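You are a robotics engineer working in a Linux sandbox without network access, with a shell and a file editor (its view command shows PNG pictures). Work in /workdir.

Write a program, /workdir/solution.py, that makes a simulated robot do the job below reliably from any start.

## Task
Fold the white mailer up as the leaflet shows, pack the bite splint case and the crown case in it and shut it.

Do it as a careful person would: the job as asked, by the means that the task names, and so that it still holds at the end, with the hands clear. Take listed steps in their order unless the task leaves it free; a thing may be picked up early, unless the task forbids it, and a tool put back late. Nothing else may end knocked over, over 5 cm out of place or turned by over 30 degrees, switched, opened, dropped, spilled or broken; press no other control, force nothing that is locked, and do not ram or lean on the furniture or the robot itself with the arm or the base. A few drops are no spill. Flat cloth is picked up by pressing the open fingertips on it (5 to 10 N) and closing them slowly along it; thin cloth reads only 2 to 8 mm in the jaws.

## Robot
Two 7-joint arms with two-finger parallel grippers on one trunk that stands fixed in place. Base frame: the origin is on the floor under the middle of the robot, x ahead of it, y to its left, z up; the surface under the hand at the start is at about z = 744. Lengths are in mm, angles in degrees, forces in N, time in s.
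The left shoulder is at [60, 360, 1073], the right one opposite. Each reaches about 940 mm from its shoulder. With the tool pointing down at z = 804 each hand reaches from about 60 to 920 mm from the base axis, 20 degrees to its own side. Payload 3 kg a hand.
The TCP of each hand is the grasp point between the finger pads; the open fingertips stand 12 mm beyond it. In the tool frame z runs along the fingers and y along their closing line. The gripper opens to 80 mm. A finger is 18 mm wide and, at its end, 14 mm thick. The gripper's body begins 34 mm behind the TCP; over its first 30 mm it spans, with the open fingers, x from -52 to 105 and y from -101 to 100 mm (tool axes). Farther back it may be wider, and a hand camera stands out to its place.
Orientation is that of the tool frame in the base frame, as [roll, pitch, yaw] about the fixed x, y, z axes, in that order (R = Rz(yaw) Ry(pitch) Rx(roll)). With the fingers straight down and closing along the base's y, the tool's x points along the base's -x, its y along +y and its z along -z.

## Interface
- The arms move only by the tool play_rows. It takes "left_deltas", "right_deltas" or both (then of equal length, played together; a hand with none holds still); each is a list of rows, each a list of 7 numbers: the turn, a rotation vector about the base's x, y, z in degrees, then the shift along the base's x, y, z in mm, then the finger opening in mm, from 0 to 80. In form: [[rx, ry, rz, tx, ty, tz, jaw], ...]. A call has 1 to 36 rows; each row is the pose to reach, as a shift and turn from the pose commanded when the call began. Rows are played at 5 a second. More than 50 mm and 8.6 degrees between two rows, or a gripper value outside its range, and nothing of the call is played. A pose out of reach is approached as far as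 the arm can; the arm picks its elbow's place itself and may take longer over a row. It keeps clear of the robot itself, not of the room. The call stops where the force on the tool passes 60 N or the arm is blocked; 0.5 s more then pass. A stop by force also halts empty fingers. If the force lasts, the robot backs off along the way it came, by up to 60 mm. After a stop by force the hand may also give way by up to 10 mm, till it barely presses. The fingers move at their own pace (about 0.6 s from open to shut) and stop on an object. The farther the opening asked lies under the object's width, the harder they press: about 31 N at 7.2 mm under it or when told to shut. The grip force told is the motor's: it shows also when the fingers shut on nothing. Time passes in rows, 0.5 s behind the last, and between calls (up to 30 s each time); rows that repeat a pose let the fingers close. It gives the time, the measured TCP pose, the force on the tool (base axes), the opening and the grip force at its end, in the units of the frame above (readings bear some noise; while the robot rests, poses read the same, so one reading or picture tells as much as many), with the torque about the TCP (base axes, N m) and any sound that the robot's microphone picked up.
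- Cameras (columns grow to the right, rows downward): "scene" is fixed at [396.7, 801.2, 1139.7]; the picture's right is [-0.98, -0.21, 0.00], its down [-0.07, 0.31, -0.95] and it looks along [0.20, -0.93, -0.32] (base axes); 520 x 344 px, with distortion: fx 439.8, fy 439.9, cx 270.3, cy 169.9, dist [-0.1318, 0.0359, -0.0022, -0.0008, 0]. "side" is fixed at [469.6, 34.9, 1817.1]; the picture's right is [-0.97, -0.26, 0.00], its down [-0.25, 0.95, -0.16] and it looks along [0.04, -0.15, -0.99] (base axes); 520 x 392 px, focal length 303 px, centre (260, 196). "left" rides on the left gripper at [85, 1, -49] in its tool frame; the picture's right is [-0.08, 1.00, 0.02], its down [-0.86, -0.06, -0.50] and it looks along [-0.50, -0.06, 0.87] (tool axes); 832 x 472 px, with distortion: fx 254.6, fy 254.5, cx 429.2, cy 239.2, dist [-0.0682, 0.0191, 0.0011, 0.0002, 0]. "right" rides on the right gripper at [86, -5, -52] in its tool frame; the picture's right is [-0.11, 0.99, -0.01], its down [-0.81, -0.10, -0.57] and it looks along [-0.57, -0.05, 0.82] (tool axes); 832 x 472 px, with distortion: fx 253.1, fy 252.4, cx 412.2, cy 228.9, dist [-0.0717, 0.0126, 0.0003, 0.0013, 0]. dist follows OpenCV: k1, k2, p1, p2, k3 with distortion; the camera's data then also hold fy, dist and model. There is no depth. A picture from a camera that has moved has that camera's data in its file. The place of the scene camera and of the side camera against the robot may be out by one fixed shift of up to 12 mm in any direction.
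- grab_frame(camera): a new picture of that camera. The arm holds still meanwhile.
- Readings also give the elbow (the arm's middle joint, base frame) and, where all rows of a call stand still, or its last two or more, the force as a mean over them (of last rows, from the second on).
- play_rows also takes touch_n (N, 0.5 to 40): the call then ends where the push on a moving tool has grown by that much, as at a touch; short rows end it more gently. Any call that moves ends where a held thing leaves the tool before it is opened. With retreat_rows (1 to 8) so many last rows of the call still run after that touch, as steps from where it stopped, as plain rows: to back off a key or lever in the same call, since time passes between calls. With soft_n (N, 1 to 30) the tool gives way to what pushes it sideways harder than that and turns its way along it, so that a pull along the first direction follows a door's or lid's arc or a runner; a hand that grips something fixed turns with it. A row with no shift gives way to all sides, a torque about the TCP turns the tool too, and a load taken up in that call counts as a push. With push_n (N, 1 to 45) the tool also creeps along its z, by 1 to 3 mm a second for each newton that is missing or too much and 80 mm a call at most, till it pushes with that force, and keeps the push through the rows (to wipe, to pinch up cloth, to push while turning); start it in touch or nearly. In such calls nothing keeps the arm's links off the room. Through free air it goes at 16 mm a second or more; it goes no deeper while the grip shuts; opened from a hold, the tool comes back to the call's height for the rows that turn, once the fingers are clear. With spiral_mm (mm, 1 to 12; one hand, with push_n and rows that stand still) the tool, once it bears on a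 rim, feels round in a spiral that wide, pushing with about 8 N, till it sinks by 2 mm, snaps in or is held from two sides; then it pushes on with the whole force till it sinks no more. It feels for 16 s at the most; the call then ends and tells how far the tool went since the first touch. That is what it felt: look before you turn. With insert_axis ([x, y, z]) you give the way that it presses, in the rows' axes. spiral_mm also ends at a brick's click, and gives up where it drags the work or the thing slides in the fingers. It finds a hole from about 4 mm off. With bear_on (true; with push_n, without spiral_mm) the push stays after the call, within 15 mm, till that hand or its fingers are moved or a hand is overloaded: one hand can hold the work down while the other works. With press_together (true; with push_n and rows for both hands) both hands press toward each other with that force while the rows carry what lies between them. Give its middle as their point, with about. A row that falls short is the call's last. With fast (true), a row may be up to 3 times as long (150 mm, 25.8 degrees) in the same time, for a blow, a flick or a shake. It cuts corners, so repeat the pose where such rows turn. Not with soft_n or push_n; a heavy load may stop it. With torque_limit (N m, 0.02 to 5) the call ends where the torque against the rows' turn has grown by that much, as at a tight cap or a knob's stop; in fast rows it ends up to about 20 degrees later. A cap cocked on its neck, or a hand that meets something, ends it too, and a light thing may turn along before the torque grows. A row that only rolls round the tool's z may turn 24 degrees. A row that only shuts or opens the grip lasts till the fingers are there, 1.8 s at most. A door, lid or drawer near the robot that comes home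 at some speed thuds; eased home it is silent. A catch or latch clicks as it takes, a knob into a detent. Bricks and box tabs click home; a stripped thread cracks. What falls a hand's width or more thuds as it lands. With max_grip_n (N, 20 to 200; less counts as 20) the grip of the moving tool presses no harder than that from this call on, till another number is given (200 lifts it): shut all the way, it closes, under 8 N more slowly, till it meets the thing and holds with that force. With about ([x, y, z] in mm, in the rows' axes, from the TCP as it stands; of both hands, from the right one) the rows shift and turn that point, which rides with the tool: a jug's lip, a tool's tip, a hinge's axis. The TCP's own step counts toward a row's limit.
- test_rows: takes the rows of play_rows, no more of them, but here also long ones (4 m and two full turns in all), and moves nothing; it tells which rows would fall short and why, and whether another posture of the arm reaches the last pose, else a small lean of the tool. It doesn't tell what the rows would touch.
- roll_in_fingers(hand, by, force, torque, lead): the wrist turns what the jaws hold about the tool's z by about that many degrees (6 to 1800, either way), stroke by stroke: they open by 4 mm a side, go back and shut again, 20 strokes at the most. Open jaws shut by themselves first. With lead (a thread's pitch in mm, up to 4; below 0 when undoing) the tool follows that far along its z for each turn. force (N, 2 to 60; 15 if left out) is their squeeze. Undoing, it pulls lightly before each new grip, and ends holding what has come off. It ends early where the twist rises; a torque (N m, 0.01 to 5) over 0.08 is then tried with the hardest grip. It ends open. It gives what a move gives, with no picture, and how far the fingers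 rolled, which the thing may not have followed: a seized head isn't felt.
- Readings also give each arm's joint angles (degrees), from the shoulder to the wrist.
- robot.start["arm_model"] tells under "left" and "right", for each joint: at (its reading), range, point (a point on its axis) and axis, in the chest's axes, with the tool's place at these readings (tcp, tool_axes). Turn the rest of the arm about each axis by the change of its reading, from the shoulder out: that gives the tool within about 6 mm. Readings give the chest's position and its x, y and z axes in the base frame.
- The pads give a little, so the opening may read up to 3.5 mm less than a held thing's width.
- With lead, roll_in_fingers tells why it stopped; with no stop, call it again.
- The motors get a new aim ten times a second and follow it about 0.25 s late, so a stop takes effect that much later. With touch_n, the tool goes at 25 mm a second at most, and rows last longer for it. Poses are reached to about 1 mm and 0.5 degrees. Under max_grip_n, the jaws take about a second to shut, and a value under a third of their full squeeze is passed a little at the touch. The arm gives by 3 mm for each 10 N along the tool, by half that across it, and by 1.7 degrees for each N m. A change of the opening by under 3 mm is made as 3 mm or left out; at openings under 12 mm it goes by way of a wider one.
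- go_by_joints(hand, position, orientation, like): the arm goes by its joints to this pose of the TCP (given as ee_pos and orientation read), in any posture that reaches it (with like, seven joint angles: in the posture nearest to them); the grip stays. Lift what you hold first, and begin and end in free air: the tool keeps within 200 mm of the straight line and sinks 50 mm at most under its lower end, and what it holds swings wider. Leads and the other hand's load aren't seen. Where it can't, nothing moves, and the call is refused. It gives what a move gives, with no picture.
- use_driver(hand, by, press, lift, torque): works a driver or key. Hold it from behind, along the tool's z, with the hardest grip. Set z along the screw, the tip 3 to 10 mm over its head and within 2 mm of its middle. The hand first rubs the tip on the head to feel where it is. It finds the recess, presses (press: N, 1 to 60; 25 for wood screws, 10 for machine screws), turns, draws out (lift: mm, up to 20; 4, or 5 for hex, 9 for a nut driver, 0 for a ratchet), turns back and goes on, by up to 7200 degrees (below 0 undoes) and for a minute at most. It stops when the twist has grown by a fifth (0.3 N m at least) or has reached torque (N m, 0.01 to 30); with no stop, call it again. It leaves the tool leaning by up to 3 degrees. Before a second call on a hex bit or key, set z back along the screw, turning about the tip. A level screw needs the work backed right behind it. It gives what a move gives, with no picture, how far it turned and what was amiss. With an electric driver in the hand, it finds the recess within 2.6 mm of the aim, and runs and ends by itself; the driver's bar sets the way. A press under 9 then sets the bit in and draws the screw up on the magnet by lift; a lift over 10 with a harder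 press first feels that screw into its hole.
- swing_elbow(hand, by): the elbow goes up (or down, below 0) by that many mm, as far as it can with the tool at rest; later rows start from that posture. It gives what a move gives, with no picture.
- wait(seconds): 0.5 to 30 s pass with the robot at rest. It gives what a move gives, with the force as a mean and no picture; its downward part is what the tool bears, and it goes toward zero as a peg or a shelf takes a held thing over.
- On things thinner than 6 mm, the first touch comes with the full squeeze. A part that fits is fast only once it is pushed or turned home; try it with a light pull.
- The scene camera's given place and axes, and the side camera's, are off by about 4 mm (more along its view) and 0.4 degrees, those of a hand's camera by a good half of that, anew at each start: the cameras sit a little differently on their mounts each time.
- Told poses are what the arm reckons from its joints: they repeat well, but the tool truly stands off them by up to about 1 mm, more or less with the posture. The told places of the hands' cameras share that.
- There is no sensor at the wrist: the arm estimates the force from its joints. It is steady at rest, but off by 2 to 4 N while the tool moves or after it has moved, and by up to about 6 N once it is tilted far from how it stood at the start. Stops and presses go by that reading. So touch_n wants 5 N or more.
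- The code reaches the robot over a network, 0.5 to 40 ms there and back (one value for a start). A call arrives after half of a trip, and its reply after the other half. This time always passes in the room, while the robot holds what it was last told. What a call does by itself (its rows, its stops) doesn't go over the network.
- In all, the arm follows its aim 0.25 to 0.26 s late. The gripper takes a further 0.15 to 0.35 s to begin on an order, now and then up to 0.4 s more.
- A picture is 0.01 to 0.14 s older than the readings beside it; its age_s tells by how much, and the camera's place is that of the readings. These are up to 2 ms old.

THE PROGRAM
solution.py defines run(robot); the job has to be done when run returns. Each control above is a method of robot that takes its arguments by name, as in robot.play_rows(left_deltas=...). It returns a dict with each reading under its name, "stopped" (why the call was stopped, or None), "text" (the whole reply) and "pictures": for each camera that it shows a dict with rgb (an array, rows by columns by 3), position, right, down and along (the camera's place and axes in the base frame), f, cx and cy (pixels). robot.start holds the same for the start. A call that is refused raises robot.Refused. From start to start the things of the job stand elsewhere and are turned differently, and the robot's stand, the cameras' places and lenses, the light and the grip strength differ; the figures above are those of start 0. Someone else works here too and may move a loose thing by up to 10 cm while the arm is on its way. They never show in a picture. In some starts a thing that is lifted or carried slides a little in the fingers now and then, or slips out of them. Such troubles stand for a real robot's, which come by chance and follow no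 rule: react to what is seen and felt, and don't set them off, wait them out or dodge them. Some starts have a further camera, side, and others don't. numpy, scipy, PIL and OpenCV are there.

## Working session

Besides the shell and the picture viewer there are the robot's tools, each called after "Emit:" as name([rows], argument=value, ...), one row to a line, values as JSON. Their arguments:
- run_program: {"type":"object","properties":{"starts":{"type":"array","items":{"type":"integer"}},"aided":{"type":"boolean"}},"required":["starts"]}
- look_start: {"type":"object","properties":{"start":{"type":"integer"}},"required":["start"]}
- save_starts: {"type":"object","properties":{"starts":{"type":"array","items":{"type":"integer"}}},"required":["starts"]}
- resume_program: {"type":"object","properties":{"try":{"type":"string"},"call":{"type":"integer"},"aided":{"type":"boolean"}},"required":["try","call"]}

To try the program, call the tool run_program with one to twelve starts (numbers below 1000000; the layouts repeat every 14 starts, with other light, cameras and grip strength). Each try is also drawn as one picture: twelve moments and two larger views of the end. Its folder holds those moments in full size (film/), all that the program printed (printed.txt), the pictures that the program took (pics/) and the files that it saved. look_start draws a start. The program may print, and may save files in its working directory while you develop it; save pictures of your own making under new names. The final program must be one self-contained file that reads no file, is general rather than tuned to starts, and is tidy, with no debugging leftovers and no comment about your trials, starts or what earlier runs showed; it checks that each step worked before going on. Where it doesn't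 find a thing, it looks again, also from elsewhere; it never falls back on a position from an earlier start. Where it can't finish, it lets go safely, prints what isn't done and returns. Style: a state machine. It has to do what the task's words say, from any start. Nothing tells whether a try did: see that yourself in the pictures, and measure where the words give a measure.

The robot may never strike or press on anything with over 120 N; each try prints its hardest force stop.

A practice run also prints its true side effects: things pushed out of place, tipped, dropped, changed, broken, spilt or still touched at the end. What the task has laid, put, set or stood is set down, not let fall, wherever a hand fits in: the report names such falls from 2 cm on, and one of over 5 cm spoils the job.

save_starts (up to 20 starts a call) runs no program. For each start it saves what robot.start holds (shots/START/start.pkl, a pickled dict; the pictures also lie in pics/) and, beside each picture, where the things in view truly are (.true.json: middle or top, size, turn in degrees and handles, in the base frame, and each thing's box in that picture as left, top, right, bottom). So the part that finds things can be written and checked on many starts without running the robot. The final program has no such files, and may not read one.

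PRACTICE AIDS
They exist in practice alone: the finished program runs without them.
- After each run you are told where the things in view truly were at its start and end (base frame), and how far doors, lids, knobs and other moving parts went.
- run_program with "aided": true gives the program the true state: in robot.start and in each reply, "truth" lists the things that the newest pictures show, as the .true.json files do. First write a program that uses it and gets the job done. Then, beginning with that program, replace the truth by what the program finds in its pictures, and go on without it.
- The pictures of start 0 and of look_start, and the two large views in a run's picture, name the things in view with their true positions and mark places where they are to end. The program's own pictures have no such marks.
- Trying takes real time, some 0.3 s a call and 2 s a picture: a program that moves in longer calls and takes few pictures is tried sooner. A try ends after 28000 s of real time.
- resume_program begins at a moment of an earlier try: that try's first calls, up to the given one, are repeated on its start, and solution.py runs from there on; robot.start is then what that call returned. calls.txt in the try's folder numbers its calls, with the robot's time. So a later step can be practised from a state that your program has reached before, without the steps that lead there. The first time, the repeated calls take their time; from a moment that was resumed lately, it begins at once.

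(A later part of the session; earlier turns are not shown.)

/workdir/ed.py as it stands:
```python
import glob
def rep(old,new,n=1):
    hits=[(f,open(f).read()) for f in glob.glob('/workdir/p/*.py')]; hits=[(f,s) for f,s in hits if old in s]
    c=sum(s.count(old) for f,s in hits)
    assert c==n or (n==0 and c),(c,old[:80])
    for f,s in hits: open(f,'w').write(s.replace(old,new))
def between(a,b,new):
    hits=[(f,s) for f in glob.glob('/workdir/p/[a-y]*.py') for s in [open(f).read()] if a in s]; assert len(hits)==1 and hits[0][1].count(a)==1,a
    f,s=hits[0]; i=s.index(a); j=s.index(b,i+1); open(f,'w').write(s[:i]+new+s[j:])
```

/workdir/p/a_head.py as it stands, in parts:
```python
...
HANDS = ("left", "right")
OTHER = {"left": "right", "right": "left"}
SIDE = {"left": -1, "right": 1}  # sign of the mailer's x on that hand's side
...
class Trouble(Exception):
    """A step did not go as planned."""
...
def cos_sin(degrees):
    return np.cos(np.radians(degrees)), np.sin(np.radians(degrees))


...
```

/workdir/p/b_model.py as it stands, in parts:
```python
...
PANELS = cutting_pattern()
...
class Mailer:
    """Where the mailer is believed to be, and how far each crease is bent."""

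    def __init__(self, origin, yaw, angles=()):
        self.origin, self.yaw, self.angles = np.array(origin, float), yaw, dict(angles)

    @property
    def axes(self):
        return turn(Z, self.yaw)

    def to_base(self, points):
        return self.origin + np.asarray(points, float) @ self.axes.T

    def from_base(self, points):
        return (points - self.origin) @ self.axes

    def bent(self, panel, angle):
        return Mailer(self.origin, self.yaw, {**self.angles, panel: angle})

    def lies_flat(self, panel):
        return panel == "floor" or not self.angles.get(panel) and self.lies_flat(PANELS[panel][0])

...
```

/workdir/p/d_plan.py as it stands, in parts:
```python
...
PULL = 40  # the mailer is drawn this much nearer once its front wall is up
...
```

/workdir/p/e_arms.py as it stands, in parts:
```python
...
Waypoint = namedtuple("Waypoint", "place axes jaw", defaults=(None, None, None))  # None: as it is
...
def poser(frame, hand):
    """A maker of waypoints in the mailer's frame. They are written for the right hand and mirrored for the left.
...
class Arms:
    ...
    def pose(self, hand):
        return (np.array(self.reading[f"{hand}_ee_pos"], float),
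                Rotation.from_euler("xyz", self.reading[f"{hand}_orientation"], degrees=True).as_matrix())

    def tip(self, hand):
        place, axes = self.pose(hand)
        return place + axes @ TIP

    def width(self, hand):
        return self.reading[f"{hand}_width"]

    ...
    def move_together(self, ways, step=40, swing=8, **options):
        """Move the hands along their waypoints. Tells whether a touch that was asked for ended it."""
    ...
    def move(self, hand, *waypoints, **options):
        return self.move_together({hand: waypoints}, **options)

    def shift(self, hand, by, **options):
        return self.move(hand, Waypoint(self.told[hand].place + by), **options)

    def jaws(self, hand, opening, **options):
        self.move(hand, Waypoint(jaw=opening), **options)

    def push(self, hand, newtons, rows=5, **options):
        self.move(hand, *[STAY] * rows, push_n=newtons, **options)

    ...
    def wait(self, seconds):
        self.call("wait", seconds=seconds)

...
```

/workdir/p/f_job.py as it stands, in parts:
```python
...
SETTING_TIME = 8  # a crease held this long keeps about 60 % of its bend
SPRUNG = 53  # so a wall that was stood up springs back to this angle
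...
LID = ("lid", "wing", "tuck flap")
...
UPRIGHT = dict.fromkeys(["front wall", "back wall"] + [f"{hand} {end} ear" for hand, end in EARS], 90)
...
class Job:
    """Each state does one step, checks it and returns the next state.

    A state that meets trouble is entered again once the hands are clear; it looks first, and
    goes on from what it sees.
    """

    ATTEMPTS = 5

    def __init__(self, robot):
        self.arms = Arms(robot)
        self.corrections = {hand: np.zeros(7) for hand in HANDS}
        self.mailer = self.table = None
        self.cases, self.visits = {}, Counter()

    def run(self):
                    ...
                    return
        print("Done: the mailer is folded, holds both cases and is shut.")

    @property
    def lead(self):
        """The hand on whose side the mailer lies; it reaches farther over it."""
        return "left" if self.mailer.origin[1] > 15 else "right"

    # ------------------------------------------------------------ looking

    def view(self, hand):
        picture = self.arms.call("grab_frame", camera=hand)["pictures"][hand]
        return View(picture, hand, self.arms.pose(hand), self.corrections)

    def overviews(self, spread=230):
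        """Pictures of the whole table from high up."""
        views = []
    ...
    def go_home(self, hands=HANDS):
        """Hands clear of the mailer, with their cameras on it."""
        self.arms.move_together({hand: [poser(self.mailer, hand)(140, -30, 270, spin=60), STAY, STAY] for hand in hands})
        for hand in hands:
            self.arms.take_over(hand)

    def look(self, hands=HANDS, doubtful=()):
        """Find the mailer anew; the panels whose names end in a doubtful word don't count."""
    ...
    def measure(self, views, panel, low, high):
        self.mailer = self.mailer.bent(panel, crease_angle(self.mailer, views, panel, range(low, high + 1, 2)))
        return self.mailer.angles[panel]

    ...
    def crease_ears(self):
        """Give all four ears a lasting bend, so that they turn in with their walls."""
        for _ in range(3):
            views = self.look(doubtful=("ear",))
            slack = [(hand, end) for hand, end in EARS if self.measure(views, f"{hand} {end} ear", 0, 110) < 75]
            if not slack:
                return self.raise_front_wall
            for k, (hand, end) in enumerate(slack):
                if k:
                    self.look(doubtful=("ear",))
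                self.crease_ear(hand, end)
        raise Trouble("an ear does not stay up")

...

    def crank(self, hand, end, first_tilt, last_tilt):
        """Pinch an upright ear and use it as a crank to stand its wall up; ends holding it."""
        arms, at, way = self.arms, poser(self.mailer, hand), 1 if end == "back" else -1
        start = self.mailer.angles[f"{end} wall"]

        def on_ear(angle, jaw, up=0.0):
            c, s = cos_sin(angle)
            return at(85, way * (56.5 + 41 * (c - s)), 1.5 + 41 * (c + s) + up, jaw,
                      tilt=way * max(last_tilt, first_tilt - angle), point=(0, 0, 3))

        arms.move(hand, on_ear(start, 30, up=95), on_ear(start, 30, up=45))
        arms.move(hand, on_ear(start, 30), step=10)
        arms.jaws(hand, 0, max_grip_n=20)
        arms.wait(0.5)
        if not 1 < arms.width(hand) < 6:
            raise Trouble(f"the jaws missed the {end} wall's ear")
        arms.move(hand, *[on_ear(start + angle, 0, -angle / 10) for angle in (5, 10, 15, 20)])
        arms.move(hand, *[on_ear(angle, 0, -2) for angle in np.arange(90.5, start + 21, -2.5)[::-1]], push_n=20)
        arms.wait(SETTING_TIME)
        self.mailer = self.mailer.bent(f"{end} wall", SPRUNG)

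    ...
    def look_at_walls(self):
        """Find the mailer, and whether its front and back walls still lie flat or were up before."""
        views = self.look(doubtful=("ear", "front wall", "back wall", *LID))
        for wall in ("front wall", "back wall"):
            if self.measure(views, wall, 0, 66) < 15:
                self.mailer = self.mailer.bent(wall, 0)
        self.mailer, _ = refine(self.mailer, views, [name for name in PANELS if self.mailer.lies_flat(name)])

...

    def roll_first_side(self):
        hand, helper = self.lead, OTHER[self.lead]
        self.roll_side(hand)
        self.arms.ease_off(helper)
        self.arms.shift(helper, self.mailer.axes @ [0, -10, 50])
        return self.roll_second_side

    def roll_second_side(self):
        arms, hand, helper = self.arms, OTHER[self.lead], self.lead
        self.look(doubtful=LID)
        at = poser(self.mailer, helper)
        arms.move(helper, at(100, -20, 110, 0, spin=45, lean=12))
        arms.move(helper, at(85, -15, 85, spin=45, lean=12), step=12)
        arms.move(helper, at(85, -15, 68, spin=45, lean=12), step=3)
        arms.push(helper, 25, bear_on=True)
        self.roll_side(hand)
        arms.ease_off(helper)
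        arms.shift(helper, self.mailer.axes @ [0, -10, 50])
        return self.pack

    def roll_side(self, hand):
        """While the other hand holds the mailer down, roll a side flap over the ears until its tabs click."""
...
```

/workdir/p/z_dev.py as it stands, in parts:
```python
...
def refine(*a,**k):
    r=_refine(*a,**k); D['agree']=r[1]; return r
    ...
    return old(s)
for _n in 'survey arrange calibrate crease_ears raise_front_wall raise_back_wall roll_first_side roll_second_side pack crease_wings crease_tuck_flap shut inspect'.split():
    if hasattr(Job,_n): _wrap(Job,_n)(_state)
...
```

```bash
cd /workdir && cat p/c_vision.py p/d_plan.py
```

```text
# ---------------------------------------------------------------- seeing

TABLE_ABOUT = 744
LENS_SPREAD = np.array([2.5, 2.5, 2.5, 0.25, 0.25, 0.25, 0.5])  # shift, turn, edge blur in pixels


class View:
    """One picture of a hand camera. Colours are judged against the wood and greys in it."""

    def __init__(self, picture, hand, tool_pose, corrections):
        self.hand, self.corrections = hand, corrections
        self.place = np.array(picture["position"], float)
        self.axes = np.array([picture[k] for k in ("right", "down", "along")], float)
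        self.focal = np.array([picture["f"], picture.get("fy", picture["f"])], float)
        self.centre = np.array([picture["cx"], picture["cy"]], float)
        self.distortion = np.array(picture.get("dist", np.zeros(5)), float)
        tcp, tool_axes = tool_pose
        self.finger_side = np.cross(tcp + tool_axes @ [11, 0, 15] - self.place, tool_axes[:, 1])

        red, green, blue = cv2.split(np.log(cv2.GaussianBlur(np.float32(picture["rgb"]), (0, 0), 0.7) + 6))
        warmth = red - blue
        grey, wood = np.percentile(warmth, [10, 90])
        wood = max(wood, grey + 0.5)
        for _ in range(4):
            warm = warmth > (grey + wood) / 2
            if warm.any():
                grey, wood = np.median(warmth[~warm]), np.median(warmth[warm])
        self.warmth = (warmth - grey) / np.float32(wood - grey)  # 0 on card, 1 on wood
        self.wood = np.clip(self.warmth * 2.5 - 0.6, 0, 1)
        redness = red - green + 0.3 * warmth
        self.colours = {"bite splint case": redness - np.median(redness[warm]) > 0.22,
                        "crown case": warmth - grey < -0.3}

    def project(self, points, correction=None):
        correction = self.corrections[self.hand] if correction is None else correction
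        seen = ((points - self.place) @ self.axes.T - correction[:3]) @ turn(correction[3:6], 1)
        x, y = (seen[..., k] / np.maximum(seen[..., 2], 1) for k in (0, 1))
        k1, k2, p1, p2, k3 = self.distortion
        r2 = np.minimum(x * x + y * y, 9)
        radial = 1 + r2 * (k1 + r2 * (k2 + r2 * k3)) + 2 * (p1 * y + p2 * x)
        return np.stack([x * radial + p2 * r2, y * radial + p1 * r2], axis=-1) * self.focal + self.centre

    def on_level(self, pixels, z):
        """The points at height z that these pixels show."""
        correction = self.corrections[self.hand]
        ideal = cv2.undistortPoints(((pixels - self.centre) / self.focal).reshape(-1, 1, 2),
                                    np.eye(3), self.distortion).reshape(-1, 2)
        rays = np.column_stack([ideal, np.ones(len(ideal))]) @ turn(correction[3:6], -1) @ self.axes
        place = self.place + correction[:3] @ self.axes
        return place + rays * (z - place[2]) / np.minimum(rays[:, 2:], -0.05)

    @staticmethod
    def read(image, pixels):
        """The image's values at these pixels; nan outside it."""
        return ndimage.map_coordinates(image, [pixels[..., 1], pixels[..., 0]], order=1, cval=np.nan)

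    def wood_at(self, points):
        """1 where the table's wood shows at a point, 0 where it doesn't, nan where out of sight."""
        wood = self.read(self.wood, self.project(points))
        return np.where((points - self.place) @ self.finger_side > 0, np.nan, wood)


def outline_score(views, inner, outer):
    """Wood should show just outside the card's edges, and never inside them."""
    return sum(np.nansum(view.wood_at(outer) - 2 * view.wood_at(inner), axis=-1) for view in views)


def search(mailer, views, panels, shifts, turns, band):
    """The best of all poses that these shifts and turns give."""
    inner, outer = (mailer.rims(panels, 3 * band + 8, out) for out in (-band, band))
    shifts, best = shifts.reshape(-1, 1, 3), (-np.inf, None)
    for angle in turns:
        trial = Mailer(mailer.origin, wrap(mailer.yaw + angle), mailer.angles)
        scores = outline_score(views, trial.to_base(inner) + shifts, trial.to_base(outer) + shifts)
        if scores.max() > best[0]:
            trial.origin += shifts[scores.argmax(), 0]
            best = scores.max(), trial
    return best[1]


def match_edges(mailer, view, panels, reach):
    """Pair points of the mailer's outline with the card-to-wood edges within reach of them.

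    Gives the points, the edges' pixels, their outward directions and the pixels per mm.
    """
    def pixels(**shift):
        return view.project(mailer.to_base(mailer.rims(panels, 5, **shift)))

    middle = pixels()
    way = unit(pixels(along=1) - middle)
    out = np.column_stack([way[:, 1], -way[:, 0]])
    out *= np.sign(np.sum((pixels(out=1) - middle) * out, axis=1, keepdims=True))
    top_shows = np.sum((pixels(z=CARD) - middle) * out, axis=1, keepdims=True) > 0
    points = np.where(top_shows, mailer.rims(panels, 5, z=CARD), mailer.rims(panels, 5, z=0))
    sight = mailer.to_base(points) - view.place
    edge, scale = view.project(mailer.to_base(points)), view.focal[0] / np.maximum(sight @ view.axes[2], 1)

    cover = np.zeros(view.wood.shape, np.float32)
    for slab in mailer.slabs():
        cv2.fillConvexPoly(cover, cv2.convexHull(np.int32(view.project(slab).clip(-1e4, 1e4).round())), 1)
    free = (view.read(cover, edge + out * (2 + 3 * scale[:, None])) < 0.1) & (sight @ view.finger_side < 0)

    steps = np.arange(-reach, reach + 0.1, 0.5) * scale[:, None]

    def profile(shift):
        return view.read(view.warmth, edge[:, None] + out[:, None] * (steps + shift)[..., None])

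    card, wood = profile(-3), profile(3)
    level = profile(0) - (card + wood) / 2
    crossing = ((card < 0.3) & (card > -0.3) & (wood > 0.55))[:, :-1] & (level[:, :-1] <= 0) & (level[:, 1:] > 0)
    rows = np.flatnonzero(free & crossing.any(axis=1))
    k = np.where(crossing, np.abs(steps[:, :-1]), np.inf)[rows].argmin(axis=1)
    offset = steps[rows, k] + 0.5 * scale[rows] * level[rows, k] / (level[rows, k] - level[rows, k + 1])
    return points[rows], edge[rows] + out[rows] * offset[:, None], out[rows], scale[rows]


def refine(mailer, views, panels, height=False, lenses=False):
    """Fit the pose to the edges; if asked, also the table's height or the cameras' mounting errors.

    Gives the fitted mailer and the length of outline that agrees with it.
    """
    corrections = views[0].corrections
    free = np.array([True, True, height, True] + [lenses] * 14)

    def unpack(values):
        state = np.concatenate([mailer.origin, [mailer.yaw], *(corrections[hand] for hand in HANDS)])
        state[free] += values
        return Mailer(state[:3], state[3], mailer.angles), dict(zip(HANDS, state[4:].reshape(2, 7)))

    def misses(values):
        trial, lens = unpack(values)
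        gaps = [(np.sum((view.project(trial.to_base(points), lens[view.hand]) - edge) * out, axis=1)
                 + lens[view.hand][6]) / scale for view, (points, edge, out, scale) in zip(views, matches)]
        return np.concatenate([0.01 * values, *(lens[hand] / LENS_SPREAD for hand in HANDS), *gaps])

    for reach in (10, 6, 3, 3):
        matches = [match_edges(mailer, view, panels, reach) for view in views]
        fit = least_squares(misses, np.zeros(free.sum()), loss="soft_l1", f_scale=reach / 4, diff_step=1e-3)
        mailer, lens = unpack(fit.x)
        corrections.update(lens)
    return mailer, 5 * np.sum(np.abs(fit.fun[free.sum() + 14:]) < 1.5)


def find_blank(views):
    """The flat blank, wherever it lies on the table, with the table's height."""
    mailer = Mailer([0, 0, TABLE_ABOUT], 0)
    anywhere = grid(np.arange(420, 900, 14), np.arange(-500, 501, 14), 0)
    mailer = search(mailer, views, PANELS, anywhere, range(0, 360, 8), band=14)
    nearby = grid(np.arange(-15, 16, 5), np.arange(-15, 16, 5), 0)
    mailer = search(mailer, views, PANELS, np.array([nearby + z * Z for z in range(-24, 25, 8)]),
                    range(-6, 7, 2), band=6)
    mailer, agreeing = refine(mailer, views, PANELS, height=True)
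    if agreeing < 700:
        raise Trouble("the flat mailer is not to be seen")
    return mailer


def crease_angle(mailer, views, panel, candidates):
    """The bend of a panel's crease that agrees best with the pictures."""
    carried = [panel]
    for name, (parent, *_) in PANELS.items():
        if parent in carried:
            carried.append(name)
    inner, outer = (np.array([mailer.to_base(mailer.bent(panel, angle).rims(carried, 4, out)) for angle in candidates])
                    for out in (-4, 4))
    scores = outline_score(views, inner, outer)
    return float(np.median(np.array(candidates)[scores > scores.max() - 1]))


Case = namedtuple("Case", "place yaw length width")
CASE_SIZES = {"bite splint case": (78, 54, 20.5), "crown case": (50, 50, 18)}


def find_case(name, views, table):
    """The patch of the case's colour on the table that has most nearly the case's size, or None."""
    length, width, height = CASE_SIZES[name]
    found = []
    for view in views:
        patches = cv2.morphologyEx(np.uint8(view.colours[name]), cv2.MORPH_OPEN, np.ones((3, 3), np.uint8))
        patches = cv2.morphologyEx(patches, cv2.MORPH_CLOSE, np.ones((15, 15), np.uint8))
        for contour in cv2.findContours(patches, cv2.RETR_EXTERNAL, cv2.CHAIN_APPROX_SIMPLE)[0]:
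            if cv2.contourArea(contour) < 100:
                continue
            outline = cv2.convexHull(contour)[:, 0]
            # A block's footprint is what its outline covers both at its foot and at its top.
            area, footprint = cv2.intersectConvexConvex(*(
                cv2.convexHull(np.float32(view.on_level(outline, table.height + z)[:, :2])) for z in (0, height)))
            if area < 500:
                continue
            middle, sides, yaw = cv2.minAreaRect(footprint)
            case = Case(np.array([*middle, table.height]), yaw + 90 * (sides[0] < sides[1]), max(sides), min(sides))
            misfit = np.abs(np.log([case.length / length, case.width / width])).sum()
            if misfit < 0.6 and table.margin(case.place) > -10:
                found.append((misfit + np.linalg.norm(case.place - view.place) / 1000, case))
    return min(found, key=lambda item: item[0])[1] if found else None


class Table:
    """The table's outline and height, and what stands on it besides the things of the job."""

    CELL = 8

    def __init__(self, views, mailer):
        self.height = mailer.origin[2]
        self.cells = grid(np.arange(280, 1120, self.CELL), np.arange(-800, 801, self.CELL), self.height)
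        seen = np.array([view.wood_at(self.cells) for view in views])
        self.bare = np.sign((seen > 0.5).sum(axis=0) - 1.1 * (seen < 0.5).sum(axis=0))
        self.bare[outside_by(self.cells, mailer.to_base(BLANK)) < 10] = 0
        self.outline = max((self.rectangle(yaw) for yaw in range(-35, 36)), key=lambda fit: fit[0])[1]
        self.distances = None

    def rectangle(self, yaw):
        """The rectangle so turned that holds the most wood and the least else; its far side is out of reach."""
        within = self.cells[..., 0] < 950
        x, y, _ = (self.cells[within] @ turn(Z, yaw)).T
        xs, ys = np.arange(0, 1400, 4), np.arange(-1200, 1200, 4)
        beyond = np.histogram2d(x, y, (xs, ys), weights=self.bare[within])[0][::-1].cumsum(axis=0)[::-1].cumsum(axis=1)
        gain = beyond - np.minimum.accumulate(beyond, axis=1) + 0.01 * xs[:-1, None]
        near, left = np.unravel_index(gain.argmax(), gain.shape)
        right = left - beyond[near, left::-1].argmin()
        return gain.max(), np.array(list(product((xs[near], xs[-1]), ys[[left + 1, right + 1]], (0,)))) @ turn(Z, -yaw)

    def note_obstacles(self, cases):
        taken = (self.bare < 0) & (self.margin(self.cells) > 20)
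        for case in cases:
            taken &= np.linalg.norm(self.cells - case.place, axis=-1) > case.length / 2 + 25
        self.distances = ndimage.distance_transform_edt(~ndimage.binary_opening(taken, np.ones((3, 3)))) * self.CELL

    def margin(self, points):
        """How far inside the table's edge the points lie."""
        return -outside_by(points, self.outline)

    def room(self, points):
        """How far the points lie from the nearest obstacle."""
        index = np.moveaxis((points - self.cells[0, 0])[..., :2] / self.CELL, -1, 0)
        return ndimage.map_coordinates(self.distances, index, order=1, mode="nearest")


# ---------------------------------------------------------------- making room on the table

SHOULDERS = {"left": np.array([60, 360, 0]), "right": np.array([60, -360, 0])}
REACH = 785  # level distance from the shoulder, with the fingers straight down at the table
WORK_X, WORK_YAW = 590, -90  # the blank is folded here, with its front wall toward the robot
PULL = 40  # the mailer is drawn this much nearer once its front wall is up
PIVOT = np.array([0, 50, 0])  # the blank needs the least room when it turns about this point
NOTCH = np.array([136, 57, 0])  # the inside corner between an ear and a side flap


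def stretch(hand, points):
    return np.linalg.norm((points - SHOULDERS[hand])[..., :2], axis=-1)


def nearer_hand(point):
    return min(HANDS, key=lambda hand: stretch(hand, point))


def route(mailer, goal, turning_y):
    """The blank's poses on its way: it slides to where it has room, turns, and slides into place."""
    swing = wrap(goal.yaw - mailer.yaw)
    start, end = mailer.to_base(PIVOT), goal.to_base(PIVOT)
    stations = np.array([[start[0], start[1], 0], [end[0] - abs(swing) / 3, turning_y, 0],
                         [end[0], turning_y, swing], [end[0], end[1], swing]])
    poses = [mailer]
    for a, b in zip(stations, stations[1:]):
        for x, y, angle in np.linspace(a, b, 1 + int(np.ceil(np.linalg.norm((b - a) * [1, 1, 3]) / 12)))[1:]:
            yaw = mailer.yaw + angle
            poses.append(Mailer([x, y, start[2]] - turn(Z, yaw) @ PIVOT, yaw))
    return poses


def arrived(poses):
    return np.abs(poses[-1].to_base(BLANK) - poses[0].to_base(BLANK)).max() < 14


def best_stroke(poses):
    """The blank is moved between two fingertips in opposite notches.

    Gives the right hand's notch that gets farthest along the poses, and how many of them it covers.
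    """
    strokes = []
    for signs in product((1, -1), (1, -1), (0,)):
        notch = NOTCH * signs
        right, left = (np.array([pose.to_base(s * 1.12 * notch) for pose in poses]) for s in (1, -1))
        slack = np.min([REACH - stretch("right", right), REACH - stretch("left", left),
                        3 * (86 - np.abs(wrap(bearing((left - right).T) - 90)))], axis=0)
        count = int(np.cumprod(slack > 0).sum())
        strokes.append((count, slack[:max(count, 1)].min(), notch))
    count, _, notch = max(strokes, key=lambda stroke: stroke[:2])
    return notch, count


def stroke_count(poses):
    count = best_stroke(poses)[1]
    if count == len(poses):
        return 1
    return 1 + stroke_count(poses[count - 1:]) if count > 1 else np.inf


def in_the_way(points, radius, poses):
    """Whether a thing of that radius at these points would meet the blank, the box or a hand."""
    goal = poses[-1]
    low_hands = goal.to_base([(x, y, 0) for x in (-345, 345) for y in (-PULL - 30, -PULL + 22)])
    blocked = (outside_by(points, low_hands) < radius)
    blocked |= np.linalg.norm((points - goal.to_base(-PULL * Y))[..., :2], axis=-1) < 270
    for pose in poses[::-2]:
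        blocked |= outside_by(points, pose.to_base(BLANK)) < radius + (18 if pose is goal else 8)
    return blocked


def parking_places(cases, poses, table):
    """New places for the cases that are in the way or hard to reach; None if there are none."""
    places, others = {}, [case.place for case in cases.values()]
    for name, case in cases.items():
        hand, radius = nearer_hand(case.place), np.hypot(case.length, case.width) / 2 - 3
        if stretch(hand, case.place) < REACH and not in_the_way(case.place, radius, poses):
            continue
        spots = table.cells[::2, ::2].reshape(-1, 3)
        spots = spots[(stretch(hand, spots) < REACH - 15) & (table.margin(spots) > radius + 12) & (table.room(spots) > 85)]
        spots = spots[~in_the_way(spots, radius + 10, poses)]
        for other in others:
            if other is not case.place:
                spots = spots[np.linalg.norm(spots - other, axis=1) > 130]
        if not len(spots):
            return None
        ease = np.minimum(table.margin(spots), radius + 50) - 0.3 * np.linalg.norm(spots - case.place, axis=1)
        places[name] = spots[ease.argmax()]
        others.append(places[name])
    return places


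Plan = namedtuple("Plan", "cost poses parking")


def plan_layout(mailer, cases, table):
    """Where to fold the mailer, by which way it gets there, and which cases have to move first."""
    supported = [(s * x, y, 0) for s in (-1, 1) for x, y in ((80, -PULL - 50), (235, -PULL), (235, 0))]
    plans = []
    for x, y in product((0, 20, 40), range(-150, 151, 30)):
        goal = Mailer([WORK_X + x, y, mailer.origin[2]], WORK_YAW)
        overhang = max(0, 8 - table.margin(goal.to_base(supported)).min())
        for turning_y in np.linspace(y, mailer.to_base(PIVOT)[1], 3):
            poses = route(mailer, goal, turning_y)
            rooms = [table.room(pose.to_base(BLANK)).min() for pose in poses]
            cost = 2 * x + abs(y) + 10 * overhang + 20 * (min(rooms[0], 16) - min(*rooms, 16))
            cost += 0.02 * abs(turning_y - y) + 50 * min(stroke_count(poses), 50) * (not arrived(poses))
            if all(cost < plan.cost for plan in plans):
                parking = parking_places(cases, poses, table)
                if parking is not None:
                    plans.append(Plan(cost + 20 * len(parking), poses, parking))
    if not plans:
        raise Trouble("there is no room on the table to fold the mailer")
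    return min(plans, key=lambda plan: plan.cost)
```

```bash
cd /workdir && cat > e1.py <<'EOF'
from ed import *
between('    def crank(self','    def roll_first_side','''    def look_at_walls(self, hands, walls):
        """Find the mailer, and whether these walls still lie flat or how far they have sprung back."""
        views = self.look(hands, doubtful=("ear", *walls, *LID))
        for wall in walls:
            if self.measure(views, wall, 0, 66) < 15:
                self.mailer = self.mailer.bent(wall, 0)
        self.mailer, _ = refine(self.mailer, views, [name for name in PANELS if self.mailer.lies_flat(name)])

    def raise_walls(self):
        """Each hand pinches an upright ear and uses it as a crank; pulling against each other, they keep the blank in place."""
        arms, walls = self.arms, {"right": "front wall", "left": "back wall"}
        self.look_at_walls(HANDS, walls.values())
        start = {hand: self.mailer.angles[walls[hand]] for hand in HANDS}

        def on_ear(hand, angle, jaw=0, up=-2.0):
            c, s = cos_sin(angle)
            tilt = np.interp(angle, [0, 20, 60, 90], [20, 0, 0, -10] if hand == "left" else [-28, -15, -15, -15])
            return poser(self.mailer, hand)(85, -SIDE[hand] * (56.5 + 41 * (c - s)), 1.5 + 41 * (c + s) + up, jaw,
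                                            tilt=tilt, point=(0, 0, 3))

        def stand_up(hand):
            arms.move(hand, *[on_ear(hand, angle) for angle in np.arange(60.5, 91, 2.5)], push_n=20)
            arms.wait(SETTING_TIME)

        def let_go(hand):
            arms.jaws(hand, 16)
            arms.shift(hand, 90 * Z, step=15)

        arms.move_together({hand: [on_ear(hand, start[hand], 30, up) for up in (95, 45)] for hand in HANDS})
        arms.move_together({hand: [on_ear(hand, start[hand], 30, 0)] for hand in HANDS}, step=10)
        arms.move_together({hand: [Waypoint(jaw=0)] for hand in HANDS}, max_grip_n=20)
        arms.wait(0.5)
        if not all(1 < arms.width(hand) < 6 for hand in HANDS):
            raise Trouble("the jaws missed an ear")
        arms.move_together({hand: [on_ear(hand, angle, up=-min(2, k / 3))
                                   for k, angle in enumerate(np.linspace(start[hand], 58, 20))] for hand in HANDS})
        stand_up("right")
        let_go("right")
        self.go_home(["right"])
        stand_up("left")
        self.mailer.angles.update({"front wall": SPRUNG, "back wall": 90})
        self.look_at_walls(["right"], ["front wall"])
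        self.hold_ears_down("right")
        let_go("left")
        self.mailer.angles.update(UPRIGHT)
        return self.roll_first_side

    def hold_ears_down(self, hand):
        """Press the sprung front wall upright by its ear, till the fingertip rests on the back ear too."""
        arms, at, sprung = self.arms, poser(self.mailer, hand), self.mailer.angles["front wall"]
        if sprung < SPRUNG - 12:
            raise Trouble("the front wall has fallen back")

        def on_corner(angle, up):
            c, s = cos_sin(angle)
            beyond = np.interp(angle, [75, 91], [2.5, 5.5])
            return at(83, beyond - 56.5 - 45.5 * c + 51 * s, 1.5 + 45.5 * s + 51 * c + up, 0, spin=45, lean=12)

        arms.move(hand, at(150, -60, 150, 0, spin=45, lean=12), on_corner(sprung, 50))
        arms.move(hand, on_corner(sprung, 8), step=12)
        arms.move(hand, on_corner(sprung, -10), step=1.5, touch_n=6)
        up = arms.pose(hand)[0][2] - on_corner(sprung, 0).place[2]
        arms.move(hand, *[on_corner(angle, up) for angle in np.linspace(sprung, 91, 20)], push_n=15)
        arms.push(hand, 20, bear_on=True)
        if not 40 < self.mailer.from_base(arms.tip(hand))[2] < 60:
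            raise Trouble("the fingertip has slid off the ears")

''')
rep('''        hand, helper = self.lead, OTHER[self.lead]
        self.roll_side(hand)''','''        hand, helper = HANDS
        self.roll_side(hand)''')
rep('arms, hand, helper = self.arms, OTHER[self.lead], self.lead','arms, hand, helper = self.arms, "right", "left"')
between('    @property\n    def lead','    # ------------------------------------------------------------ looking','')
rep('return self.raise_front_wall','return self.raise_walls')
rep('raise_front_wall raise_back_wall','raise_walls')
rep('PULL = 40  # the mailer is drawn this much nearer once its front wall is up\n','')
rep('for y in (-PULL - 30, -PULL + 22)','for y in (-26, 26)')
rep('(points - goal.to_base(-PULL * Y))','(points - goal.origin)')
rep('((80, -PULL - 50), (235, -PULL), (235, 0))','((80, -110), (150, -84), (235, -10), (235, 10))')
EOF
python3 e1.py && grep -n PULL p/*.py; ls runs | tail -4; ./lg 2
```

```text
038_start5
040_start5
041_start3
041_start5
#### 041_start3
 [survey 0 t0]
  case bite  err -1.6,-7.0 y-0 -3.2,0.7
  case crown err -7.0,0.3 y-2 -3.2,-6.2
  plan 102 590,30,739 from 574,276,739 -147 @-4.6,1.8,-3.8 y0.4 {'crown': '776,-176'}
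  case crown err -5.3,1.5 y0 -2.3,-4.4
arrange: the jaws missed the crown case
  plan 102 590,30,739 from 574,276,739 -147 @-4.6,1.8,-3.8 y0.4 {'crown': '776,-176'} [survey 26 t48]
  case bite  err -1.7,-7.4 y-1 -3.8,0.7
  case crown err -6.8,1.9 y-5 -2.8,-6.1
  plan 82 590,30,739 from 574,276,739 -147 @-4.6,1.6,-3.8 y0.3 {} [survey 42 t85]
  plan 30 590,30,735 from 587,31,735 -90 @1.4,4.2,0.5 y0.1 {} [calibrate 48 t90] [crease_ears 68 t132] .1450 .1490 .1600 .1705 .1900
  measure left back ear 107.0 94.9 [raise_front_wall 139 t328] .975
  look 155 moved 0.2,86.1 0.0 L 770 @0.8,0.9,0.4 y0.0
raise front wall: the front wall has fallen back [raise_front_wall 155 t362] .980
  look 171 moved 0.3,86.2 0.1 L 770 @0.6,0.6,0.4 y-0.0
raise front wall: the front wall has fallen back [raise_front_wall 171 t398] .970
  look 187 moved 3.3,76.2 -1.4 L 780 @0.4,1.2,0.4 y0.3 F=4
raise front wall: the front wall has fallen back [raise_front_wall 187 t433]
  look 190 moved 0.1,-0.1 0.1 L 980 @0.4,1.1,0.4 y0.3 F=4
  NOTE 196 crank:961 left hand out of reach, row 28 (row 28: the arm is stretched; short by 3.0 mm and 0.0 degrees)
  look 203 moved -1.0,65.9 0.7 L 475 @0.8,0.3,8.4 y-0.5 TILT9 F=9
  measure front wall 0.0 8.6
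  measure back wall 21.0 0.2
raise front wall: the front wall has fallen back [raise_front_wall 203 t470]
  look 206 moved 0.2,-0.9 0.0 L 580 @0.7,0.9,8.4 y-0.5 TILT9 F=9
  measure front wall 0.0 8.6
  measure back wall 63.0 0.2
  NOTE 212 crank:961 left hand out of reach, row 15 (row 15: the arm is stretched; short by 0.0 mm and 0.0 degrees)
  look 219 moved 0.5,36.5 -0.4 L 515 @0.2,1.1,5.4 y-0.0 TILT5 F=26 B=3
  measure front wall 19.0 25.5
  measure back wall 66.0 2.7
raise front wall: the front wall has fallen back
Not done: the step 'raise front wall' and all that follows it. The mailer is not packed and shut.
END t502 F=26 B=3 bite  -506,-137,10 y-13 crown 206,92,9 y-4

#### 041_start5
 [survey 0 t0]
  plan 151 590,30,750 from 613,45,750 -156 @-0.8,0.6,-1.0 y-0.4 {} [survey 16 t32]
  plan 30 590,30,749 from 593,29,749 -90 @-1.0,-0.8,-0.4 y-0.1 {} [calibrate 22 t38] [crease_ears 42 t80] .1520 .1655 .1760 .1885 .2010
  measure left back ear 103.0 96.2
  measure right back ear 99.0 93.1 [raise_front_wall 113 t278] .950
  look 129 moved 1.4,1.5 -1.5 L 905 @0.2,0.4,0.1 y0.1 F=53 [raise_back_wall 129 t312] [roll_first_side 144 t354]
  look 146 moved 3.2,3.4 4.4 L 380 @0.1,0.0,0.1 y0.6 F=49 B=43 RFe=82 LBe=86
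  NOTE 155 roll_over:1080 stopped in row 9 (right hand): the force on the tool passed its limit at 60 N (the readings are from after the stop)
roll first side: stopped in row 9 (right hand): the force on the tool passed its limit at 60 N (the readings are from after the stop) [roll_first_side 161 t395]
  look 163 moved 11.7,4.1 0.6 L 320 @-4.4,0.7,0.1 y0.0 F=49 B=43 RFe=82 LBe=86 Li=16
  NOTE 190 press_tabs_home:1101 stopped in row 4 (left hand): the held thing left the tool
  look 194 moved 0.0,0.0 0.0 L 0 @-52.4,-133.0,35.1 y-29.0 TILT37 F=49 B=38 LFe=88 RFe=82 LBe=86 Lt=5 Li=35
roll first side: the mailer is not where it was [roll_first_side 194 t470]
  look 196 moved 0.0,0.0 0.0 L 0 @-52.4,-133.0,35.1 y-29.0 TILT37 F=49 B=38 LFe=88 RFe=82 LBe=86 Lt=5 Li=35
roll first side: the mailer is not where it was [roll_first_side 196 t472]
  look 198 moved 0.0,0.0 0.0 L 0 @-52.4,-133.0,35.1 y-29.0 TILT37 F=49 B=38 LFe=88 RFe=82 LBe=86 Lt=5 Li=35
roll first side: the mailer is not where it was [roll_first_side 198 t474]
  look 200 moved 0.0,0.0 0.0 L 0 @-52.4,-133.0,35.1 y-29.0 TILT37 F=49 B=38 LFe=88 RFe=82 LBe=86 Lt=5 Li=35
roll first side: the mailer is not where it was
Not done: the step 'roll first side' and all that follows it. The mailer is not packed and shut.
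END t475 F=49 B=38 LFe=88 RFe=82 LBe=86 Lt=5 Li=35 bite  375,-18,11 y-13 crown -317,94,10 y-24
```

```bash
cd /workdir && python3 - <<'EOF'
from ed import *
rep("ATTEMPTS = 5","ATTEMPTS = 3")
EOF
./mk && echo ok
```

```text
ok
```

Emit:
run_program(starts=[5,3], aided=true)

```text
start 5: the program ran to its end; ended at 925 s after 391 calls; force stops 1, the hardest at 60 N; side effects: none; picture: runs/042_start5/film.png
truly, at the start (base frame, mm): white mailer middle [614.0, 45.0, 750.0], turned -156.0 degrees; bite splint case middle [566.0, -358.0, 759.0], turned 80.0 degrees; white mailer inside top [616.0, 41.0, 752.0], turned -156.0 degrees; crown case middle [642.0, 339.0, 758.0], turned -21.0 degrees; white mailer right lid wing middle [594.0, -156.0, 750.0], turned to 0.0 degrees (shut 90.0, open 0.0); white mailer right back ear middle [549.0, -79.0, 750.0], turned to 0.0 degrees (shut 90.0, open 0.0); white mailer right inner wall middle [441.0, -33.0, 750.0], turned to -0.0 degrees (shut 90.0, open 0.0); white mailer right wall top middle [473.0, -18.0, 750.0], turned to -0.0 degrees (shut 90.0, open 0.0); white mailer left front ear middle [679.0, 169.0, 750.0], turned to -0.0 degrees (shut 90.0, open 0.0); white mailer right outer wall middle [504.0, -4.0, 750.0], turned to -0.0 degrees (shut 90.0, open 0.0); white mailer front wall middle [578.0, 125.0, 750.0], turned to 0.0 degrees (shut 90.0, open 0.0); white mailer lid middle [685.0, -114.0, 750.0], turned to -0.0 degrees (shut 90.0, open 0.0); white mailer back wall middle [650.0, -35.0, 750.0], turned to -0.0 degrees (shut 90.0, open 0.0); white mailer tuck flap middle [719.0, -189.0, 750.0], turned to -0.0 degrees (shut 90.0, open 0.0); white mailer left outer wall middle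 [723.0, 94.0, 750.0], turned to -0.0 degrees (shut 90.0, open 0.0); white mailer left wall top middle [755.0, 109.0, 750.0], turned to 0.0 degrees (shut 90.0, open 0.0)
truly, at the end (base frame, mm): white mailer middle [595.0, -11.0, 750.0], turned -87.0 degrees; bite splint case middle [566.0, -358.0, 759.0], turned 80.0 degrees; white mailer inside top [599.0, -11.0, 752.0], turned -87.0 degrees; crown case middle [662.0, 336.0, 758.0], turned -21.0 degrees; white mailer right front ear middle [543.0, -104.0, 789.0], turned to 79.1 degrees (shut 90.0, open 0.0); white mailer left front ear middle [533.0, 69.0, 789.0], turned to 94.0 degrees (shut 90.0, open 0.0); white mailer left back ear middle [655.0, 78.0, 788.0], turned to 90.2 degrees (shut 90.0, open 0.0); white mailer right back ear middle [666.0, -90.0, 788.0], turned to 93.7 degrees (shut 90.0, open 0.0); white mailer left lid wing middle [740.0, 98.0, 821.0], turned to -0.1 degrees (shut 90.0, open 0.0); white mailer front wall middle [519.0, -15.0, 774.0], turned to 49.7 degrees (shut 90.0, open 0.0); white mailer lid middle [746.0, -2.0, 821.0], turned to -0.2 degrees (shut 90.0, open 0.0); white mailer left outer wall middle [588.0, 109.0, 750.0], turned to 0.0 degrees (shut 90.0, open 0.0); white mailer right lid wing middle [752.0, -102.0, 821.0], turned to -1.0 degrees (shut 90.0, open 0.0); white mailer left wall top middle [586.0, 144.0, 750.0], turned to 0.3 degrees (shut 90.0, open 0.0); white mailer right outer wall middle [602.0, -131.0, 750.0], turned to 0.0 degrees (shut 90.0, open 0.0); white mailer back wall middle [677.0, -6.0, 769.0], turned to 36.9 degrees (shut 90.0, open 0.0)
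truly, parts that move: white mailer right lid wing turns from 90 (shut) to 0 (open) degrees: 0 at the start, -1.3 to 0.1 on the way, -1 at the end; white mailer right back ear turns from 90 (shut) to 0 (open) degrees: 0 at the start, 0 to 158.3 on the way, 93.7 at the end; white mailer right inner wall turns from 90 (shut) to 0 (open) degrees: -0 at the start, -0 to -0 on the way, 0 at the end; white mailer right wall top turns from 90 (shut) to 0 (open) degrees: -0 at the start, -0 to 0.1 on the way, 0 at the end; white mailer left front ear turns from 90 (shut) to 0 (open) degrees: -0 at the start, -0 to 159.7 on the way, 94 at the end; white mailer right outer wall turns from 90 (shut) to 0 (open) degrees: -0 at the start, -0 to 0.8 on the way, 0 at the end; white mailer front wall turns from 90 (shut) to 0 (open) degrees: 0 at the start, 0 to 87.7 on the way, 49.7 at the end; white mailer lid turns from 90 (shut) to 0 (open) degrees: -0 at the start, -0.6 to -0 on the way, -0.2 at the end

start 3: the program ran to its end; ended at 499 s after 198 calls; force stops 0; side effects: none; picture: runs/042_start3/film.png
truly, at the start (base frame, mm): white mailer middle [579.0, 277.0, 737.0], turned -147.0 degrees; bite splint case middle [619.0, 537.0, 745.0], turned -104.0 degrees; white mailer inside top [581.0, 274.0, 738.0], turned -147.0 degrees; crown case middle [827.0, -56.0, 744.0], turned -171.0 degrees; steriliser box middle [518.0, 888.0, 768.0], turned 1.0 degrees
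truly, at the end (base frame, mm): white mailer middle [707.0, 42.0, 737.0], turned -66.0 degrees; bite splint case middle [619.0, 537.0, 745.0], turned -104.0 degrees; white mailer inside top [710.0, 44.0, 738.0], turned -66.0 degrees; crown case middle [790.0, -209.0, 744.0], turned -141.0 degrees; white mailer left lid wing middle [795.0, 190.0, 821.0], turned to -0.9 degrees (shut 90.0, open 0.0); white mailer right lid wing middle [875.0, 6.0, 820.0], turned to -1.4 degrees (shut 90.0, open 0.0); white mailer left back ear middle [726.0, 148.0, 775.0], turned to 80.0 degrees (shut 90.0, open 0.0); white mailer right back ear middle [795.0, -10.0, 776.0], turned to 95.1 degrees (shut 90.0, open 0.0); white mailer right front ear middle [664.0, -67.0, 765.0], turned to 94.9 degrees (shut 90.0, open 0.0); white mailer left front ear middle [597.0, 86.0, 765.0], turned to 93.1 degrees (shut 90.0, open 0.0); white mailer lid middle [834.0, 98.0, 821.0], turned to 0.2 degrees (shut 90.0, open 0.0); white mailer tuck flap middle [887.0, 121.0, 880.0], turned to -0.0 degrees (shut 90.0, open 0.0); white mailer left outer wall middle [659.0, 152.0, 737.0], turned to -0.0 degrees (shut 90.0, open 0.0); white mailer right outer wall middle [755.0, -68.0, 737.0], turned to 0.0 degrees (shut 90.0, open 0.0); white mailer left wall top middle [645.0, 184.0, 737.0], turned to 0.0 degrees (shut 90.0, open 0.0); white mailer right wall top middle [769.0, -100.0, 737.0], turned to 0.0 degrees (shut 90.0, open 0.0)
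truly, parts that move: white mailer back wall turns from 90 (shut) to 0 (open) degrees: -0 at the start, -0 to 92.5 on the way, 45.3 at the end; white mailer right back ear turns from 90 (shut) to 0 (open) degrees: 0 at the start, 0 to 160.1 on the way, 95.1 at the end; white mailer right outer wall turns from 90 (shut) to 0 (open) degrees: -0 at the start, -0 to 2.3 on the way, 0 at the end; white mailer front wall turns from 90 (shut) to 0 (open) degrees: 0 at the start, 0 to 20.6 on the way, 7.8 at the end; white mailer lid turns from 90 (shut) to 0 (open) degrees: -0 at the start, -5.8 to 0.3 on the way, 0.2 at the end; white mailer right wall top turns from 90 (shut) to 0 (open) degrees: -0 at the start, -0 to 0.1 on the way, 0 at the end; white mailer left back ear turns from 90 (shut) to 0 (open) degrees: 0 at the start, 0 to 160.7 on the way, 80 at the end; white mailer left outer wall turns from 90 (shut) to 0 (open) degrees: -0 at the start, -0 to 0.7 on the way, -0 at the end
```

```bash
cd /workdir && ./lg 2
```

```text
#### 042_start3
 [survey 0 t0]
  case bite  err -1.7,-6.7 y-0 -3.0,0.7
  case crown err -7.7,0.1 y-2 -3.0,-6.2
  plan 126 590,30,739 from 574,276,739 -147 @-4.7,1.8,-3.7 y0.3 {'crown': '776,-176'}
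  case crown err -5.5,1.3 y0 -2.4,-4.3 [survey 16 t34]
  case bite  err -1.8,-7.0 y0 -2.9,1.2
  case crown err -6.4,2.2 y-2 -1.1,-5.8
  plan 106 590,30,739 from 574,276,739 -147 @-4.6,1.5,-3.7 y0.3 {} [survey 32 t71]
  case crown err -4.4,3.0 y-2 -2.3,-7.8
  plan 54 590,30,735 from 587,31,735 -90 @0.4,4.4,0.5 y0.0 {} [calibrate 38 t76] [crease_ears 58 t120] .1465 .1480 .1635 .1680 .1855
  measure left front ear 107.0 93.5
  measure left back ear 107.0 95.0
  measure right back ear 106.0 95.3 [raise_walls 129 t318] .1005
  NOTE 138 raise_walls:974 stopped in row 11 (left hand): the held thing left the tool
  look 147 moved -24.2,66.6 3.1 L 375 @0.6,0.9,0.4 y0.2 B=23 LFe=120
raise walls: the front wall has fallen back [raise_walls 150 t371]
  look 153 moved -0.9,-6.7 1.9 L 875 @0.4,0.8,0.4 y-0.4
  look 167 moved 9.6,21.0 7.7 L 205 @0.2,3.3,0.4 y0.9 TILT1 F=6 B=92 lid=-2 Lw=-3 LBe=82
raise walls: the front wall has fallen back [raise_walls 170 t425]
  look 173 moved -0.4,-7.8 -0.7 L 835 @1.2,0.6,0.4 y-0.3 LBe=82
  look 187 moved 19.8,18.7 6.9 L 260 @-11.9,0.4,0.4 y-0.2 F=8 B=92 lid=-4 Lw=-5 LBe=83
  measure front wall 66.0 7.8
raise walls: the fingertip has slid off the ears
Not done: the step 'raise walls' and all that follows it. The mailer is not packed and shut.
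END t499 LBe=80 bite  -490,91,10 y-33 crown 271,8,9 y20

#### 042_start5
 [survey 0 t0]
  plan 171 590,30,750 from 613,45,750 -156 @-0.5,0.6,-1.2 y-0.4 {'crown': '664,336'} [survey 16 t30]
  plan 151 590,30,750 from 613,45,750 -156 @-0.7,0.7,-1.2 y-0.4 {} [survey 32 t64]
  plan 30 590,30,749 from 592,29,749 -90 @-1.1,-1.0,-0.5 y-0.2 {} [calibrate 38 t70] [crease_ears 58 t112] .1535 .1640 .1740 .1890 .1990
  measure left back ear 106.0 95.4
  measure right back ear 100.0 94.0 [raise_walls 129 t310] .945
  look 146 moved -1.6,-13.7 -1.6 L 435 @0.7,-0.0,0.1 y-0.1 F=39 B=75
raise walls: the front wall has fallen back [raise_walls 149 t364] .795
  look 166 moved -0.5,-6.0 -0.1 L 455 @0.2,0.3,0.1 y0.7 F=50 B=84 [roll_first_side 173 t426]
  look 175 moved -0.3,5.7 -0.2 L 390 @0.4,-0.4,0.1 y-0.1 F=50 B=40 RFe=79
  NOTE 199 press_tabs_home:1090 stopped in row 3 (left hand): the force on the tool passed its limit at 60 N (the readings are from after the stop)
roll first side: stopped in row 3 (left hand): the force on the tool passed its limit at 60 N (the readings are from after the stop) [roll_first_side 205 t499]
  look 207 moved 6.3,1.7 1.1 L 405 @0.0,0.1,0.1 y0.8 F=50 B=38 RFe=79
  look 237 moved 6.2,2.1 0.5 L 420 @-0.2,0.1,0.1 y0.3 F=50 B=37 RFe=79
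  look 267 moved 5.7,2.4 0.2 L 425 @0.1,0.7,0.1 y0.1 F=50 B=37 RFe=79
roll first side: the tabs of the left wall do not click home [roll_first_side 298 t712]
  look 300 moved 8.1,3.5 1.4 L 415 @-0.0,0.2,0.1 y0.7 F=50 B=37 RFe=79
  look 330 moved 5.2,1.9 0.6 L 425 @-0.1,0.2,0.1 y0.1 F=50 B=37 RFe=79
  look 360 moved 5.7,1.4 0.4 L 425 @0.2,0.6,0.1 y0.7 F=50 B=37 RFe=79
roll first side: the tabs of the left wall do not click home
Not done: the step 'roll first side' and all that follows it. The mailer is not packed and shut.
END t925 F=50 B=37 RFe=79 bite  353,-40,11 y-12 crown -337,84,10 y-23
```

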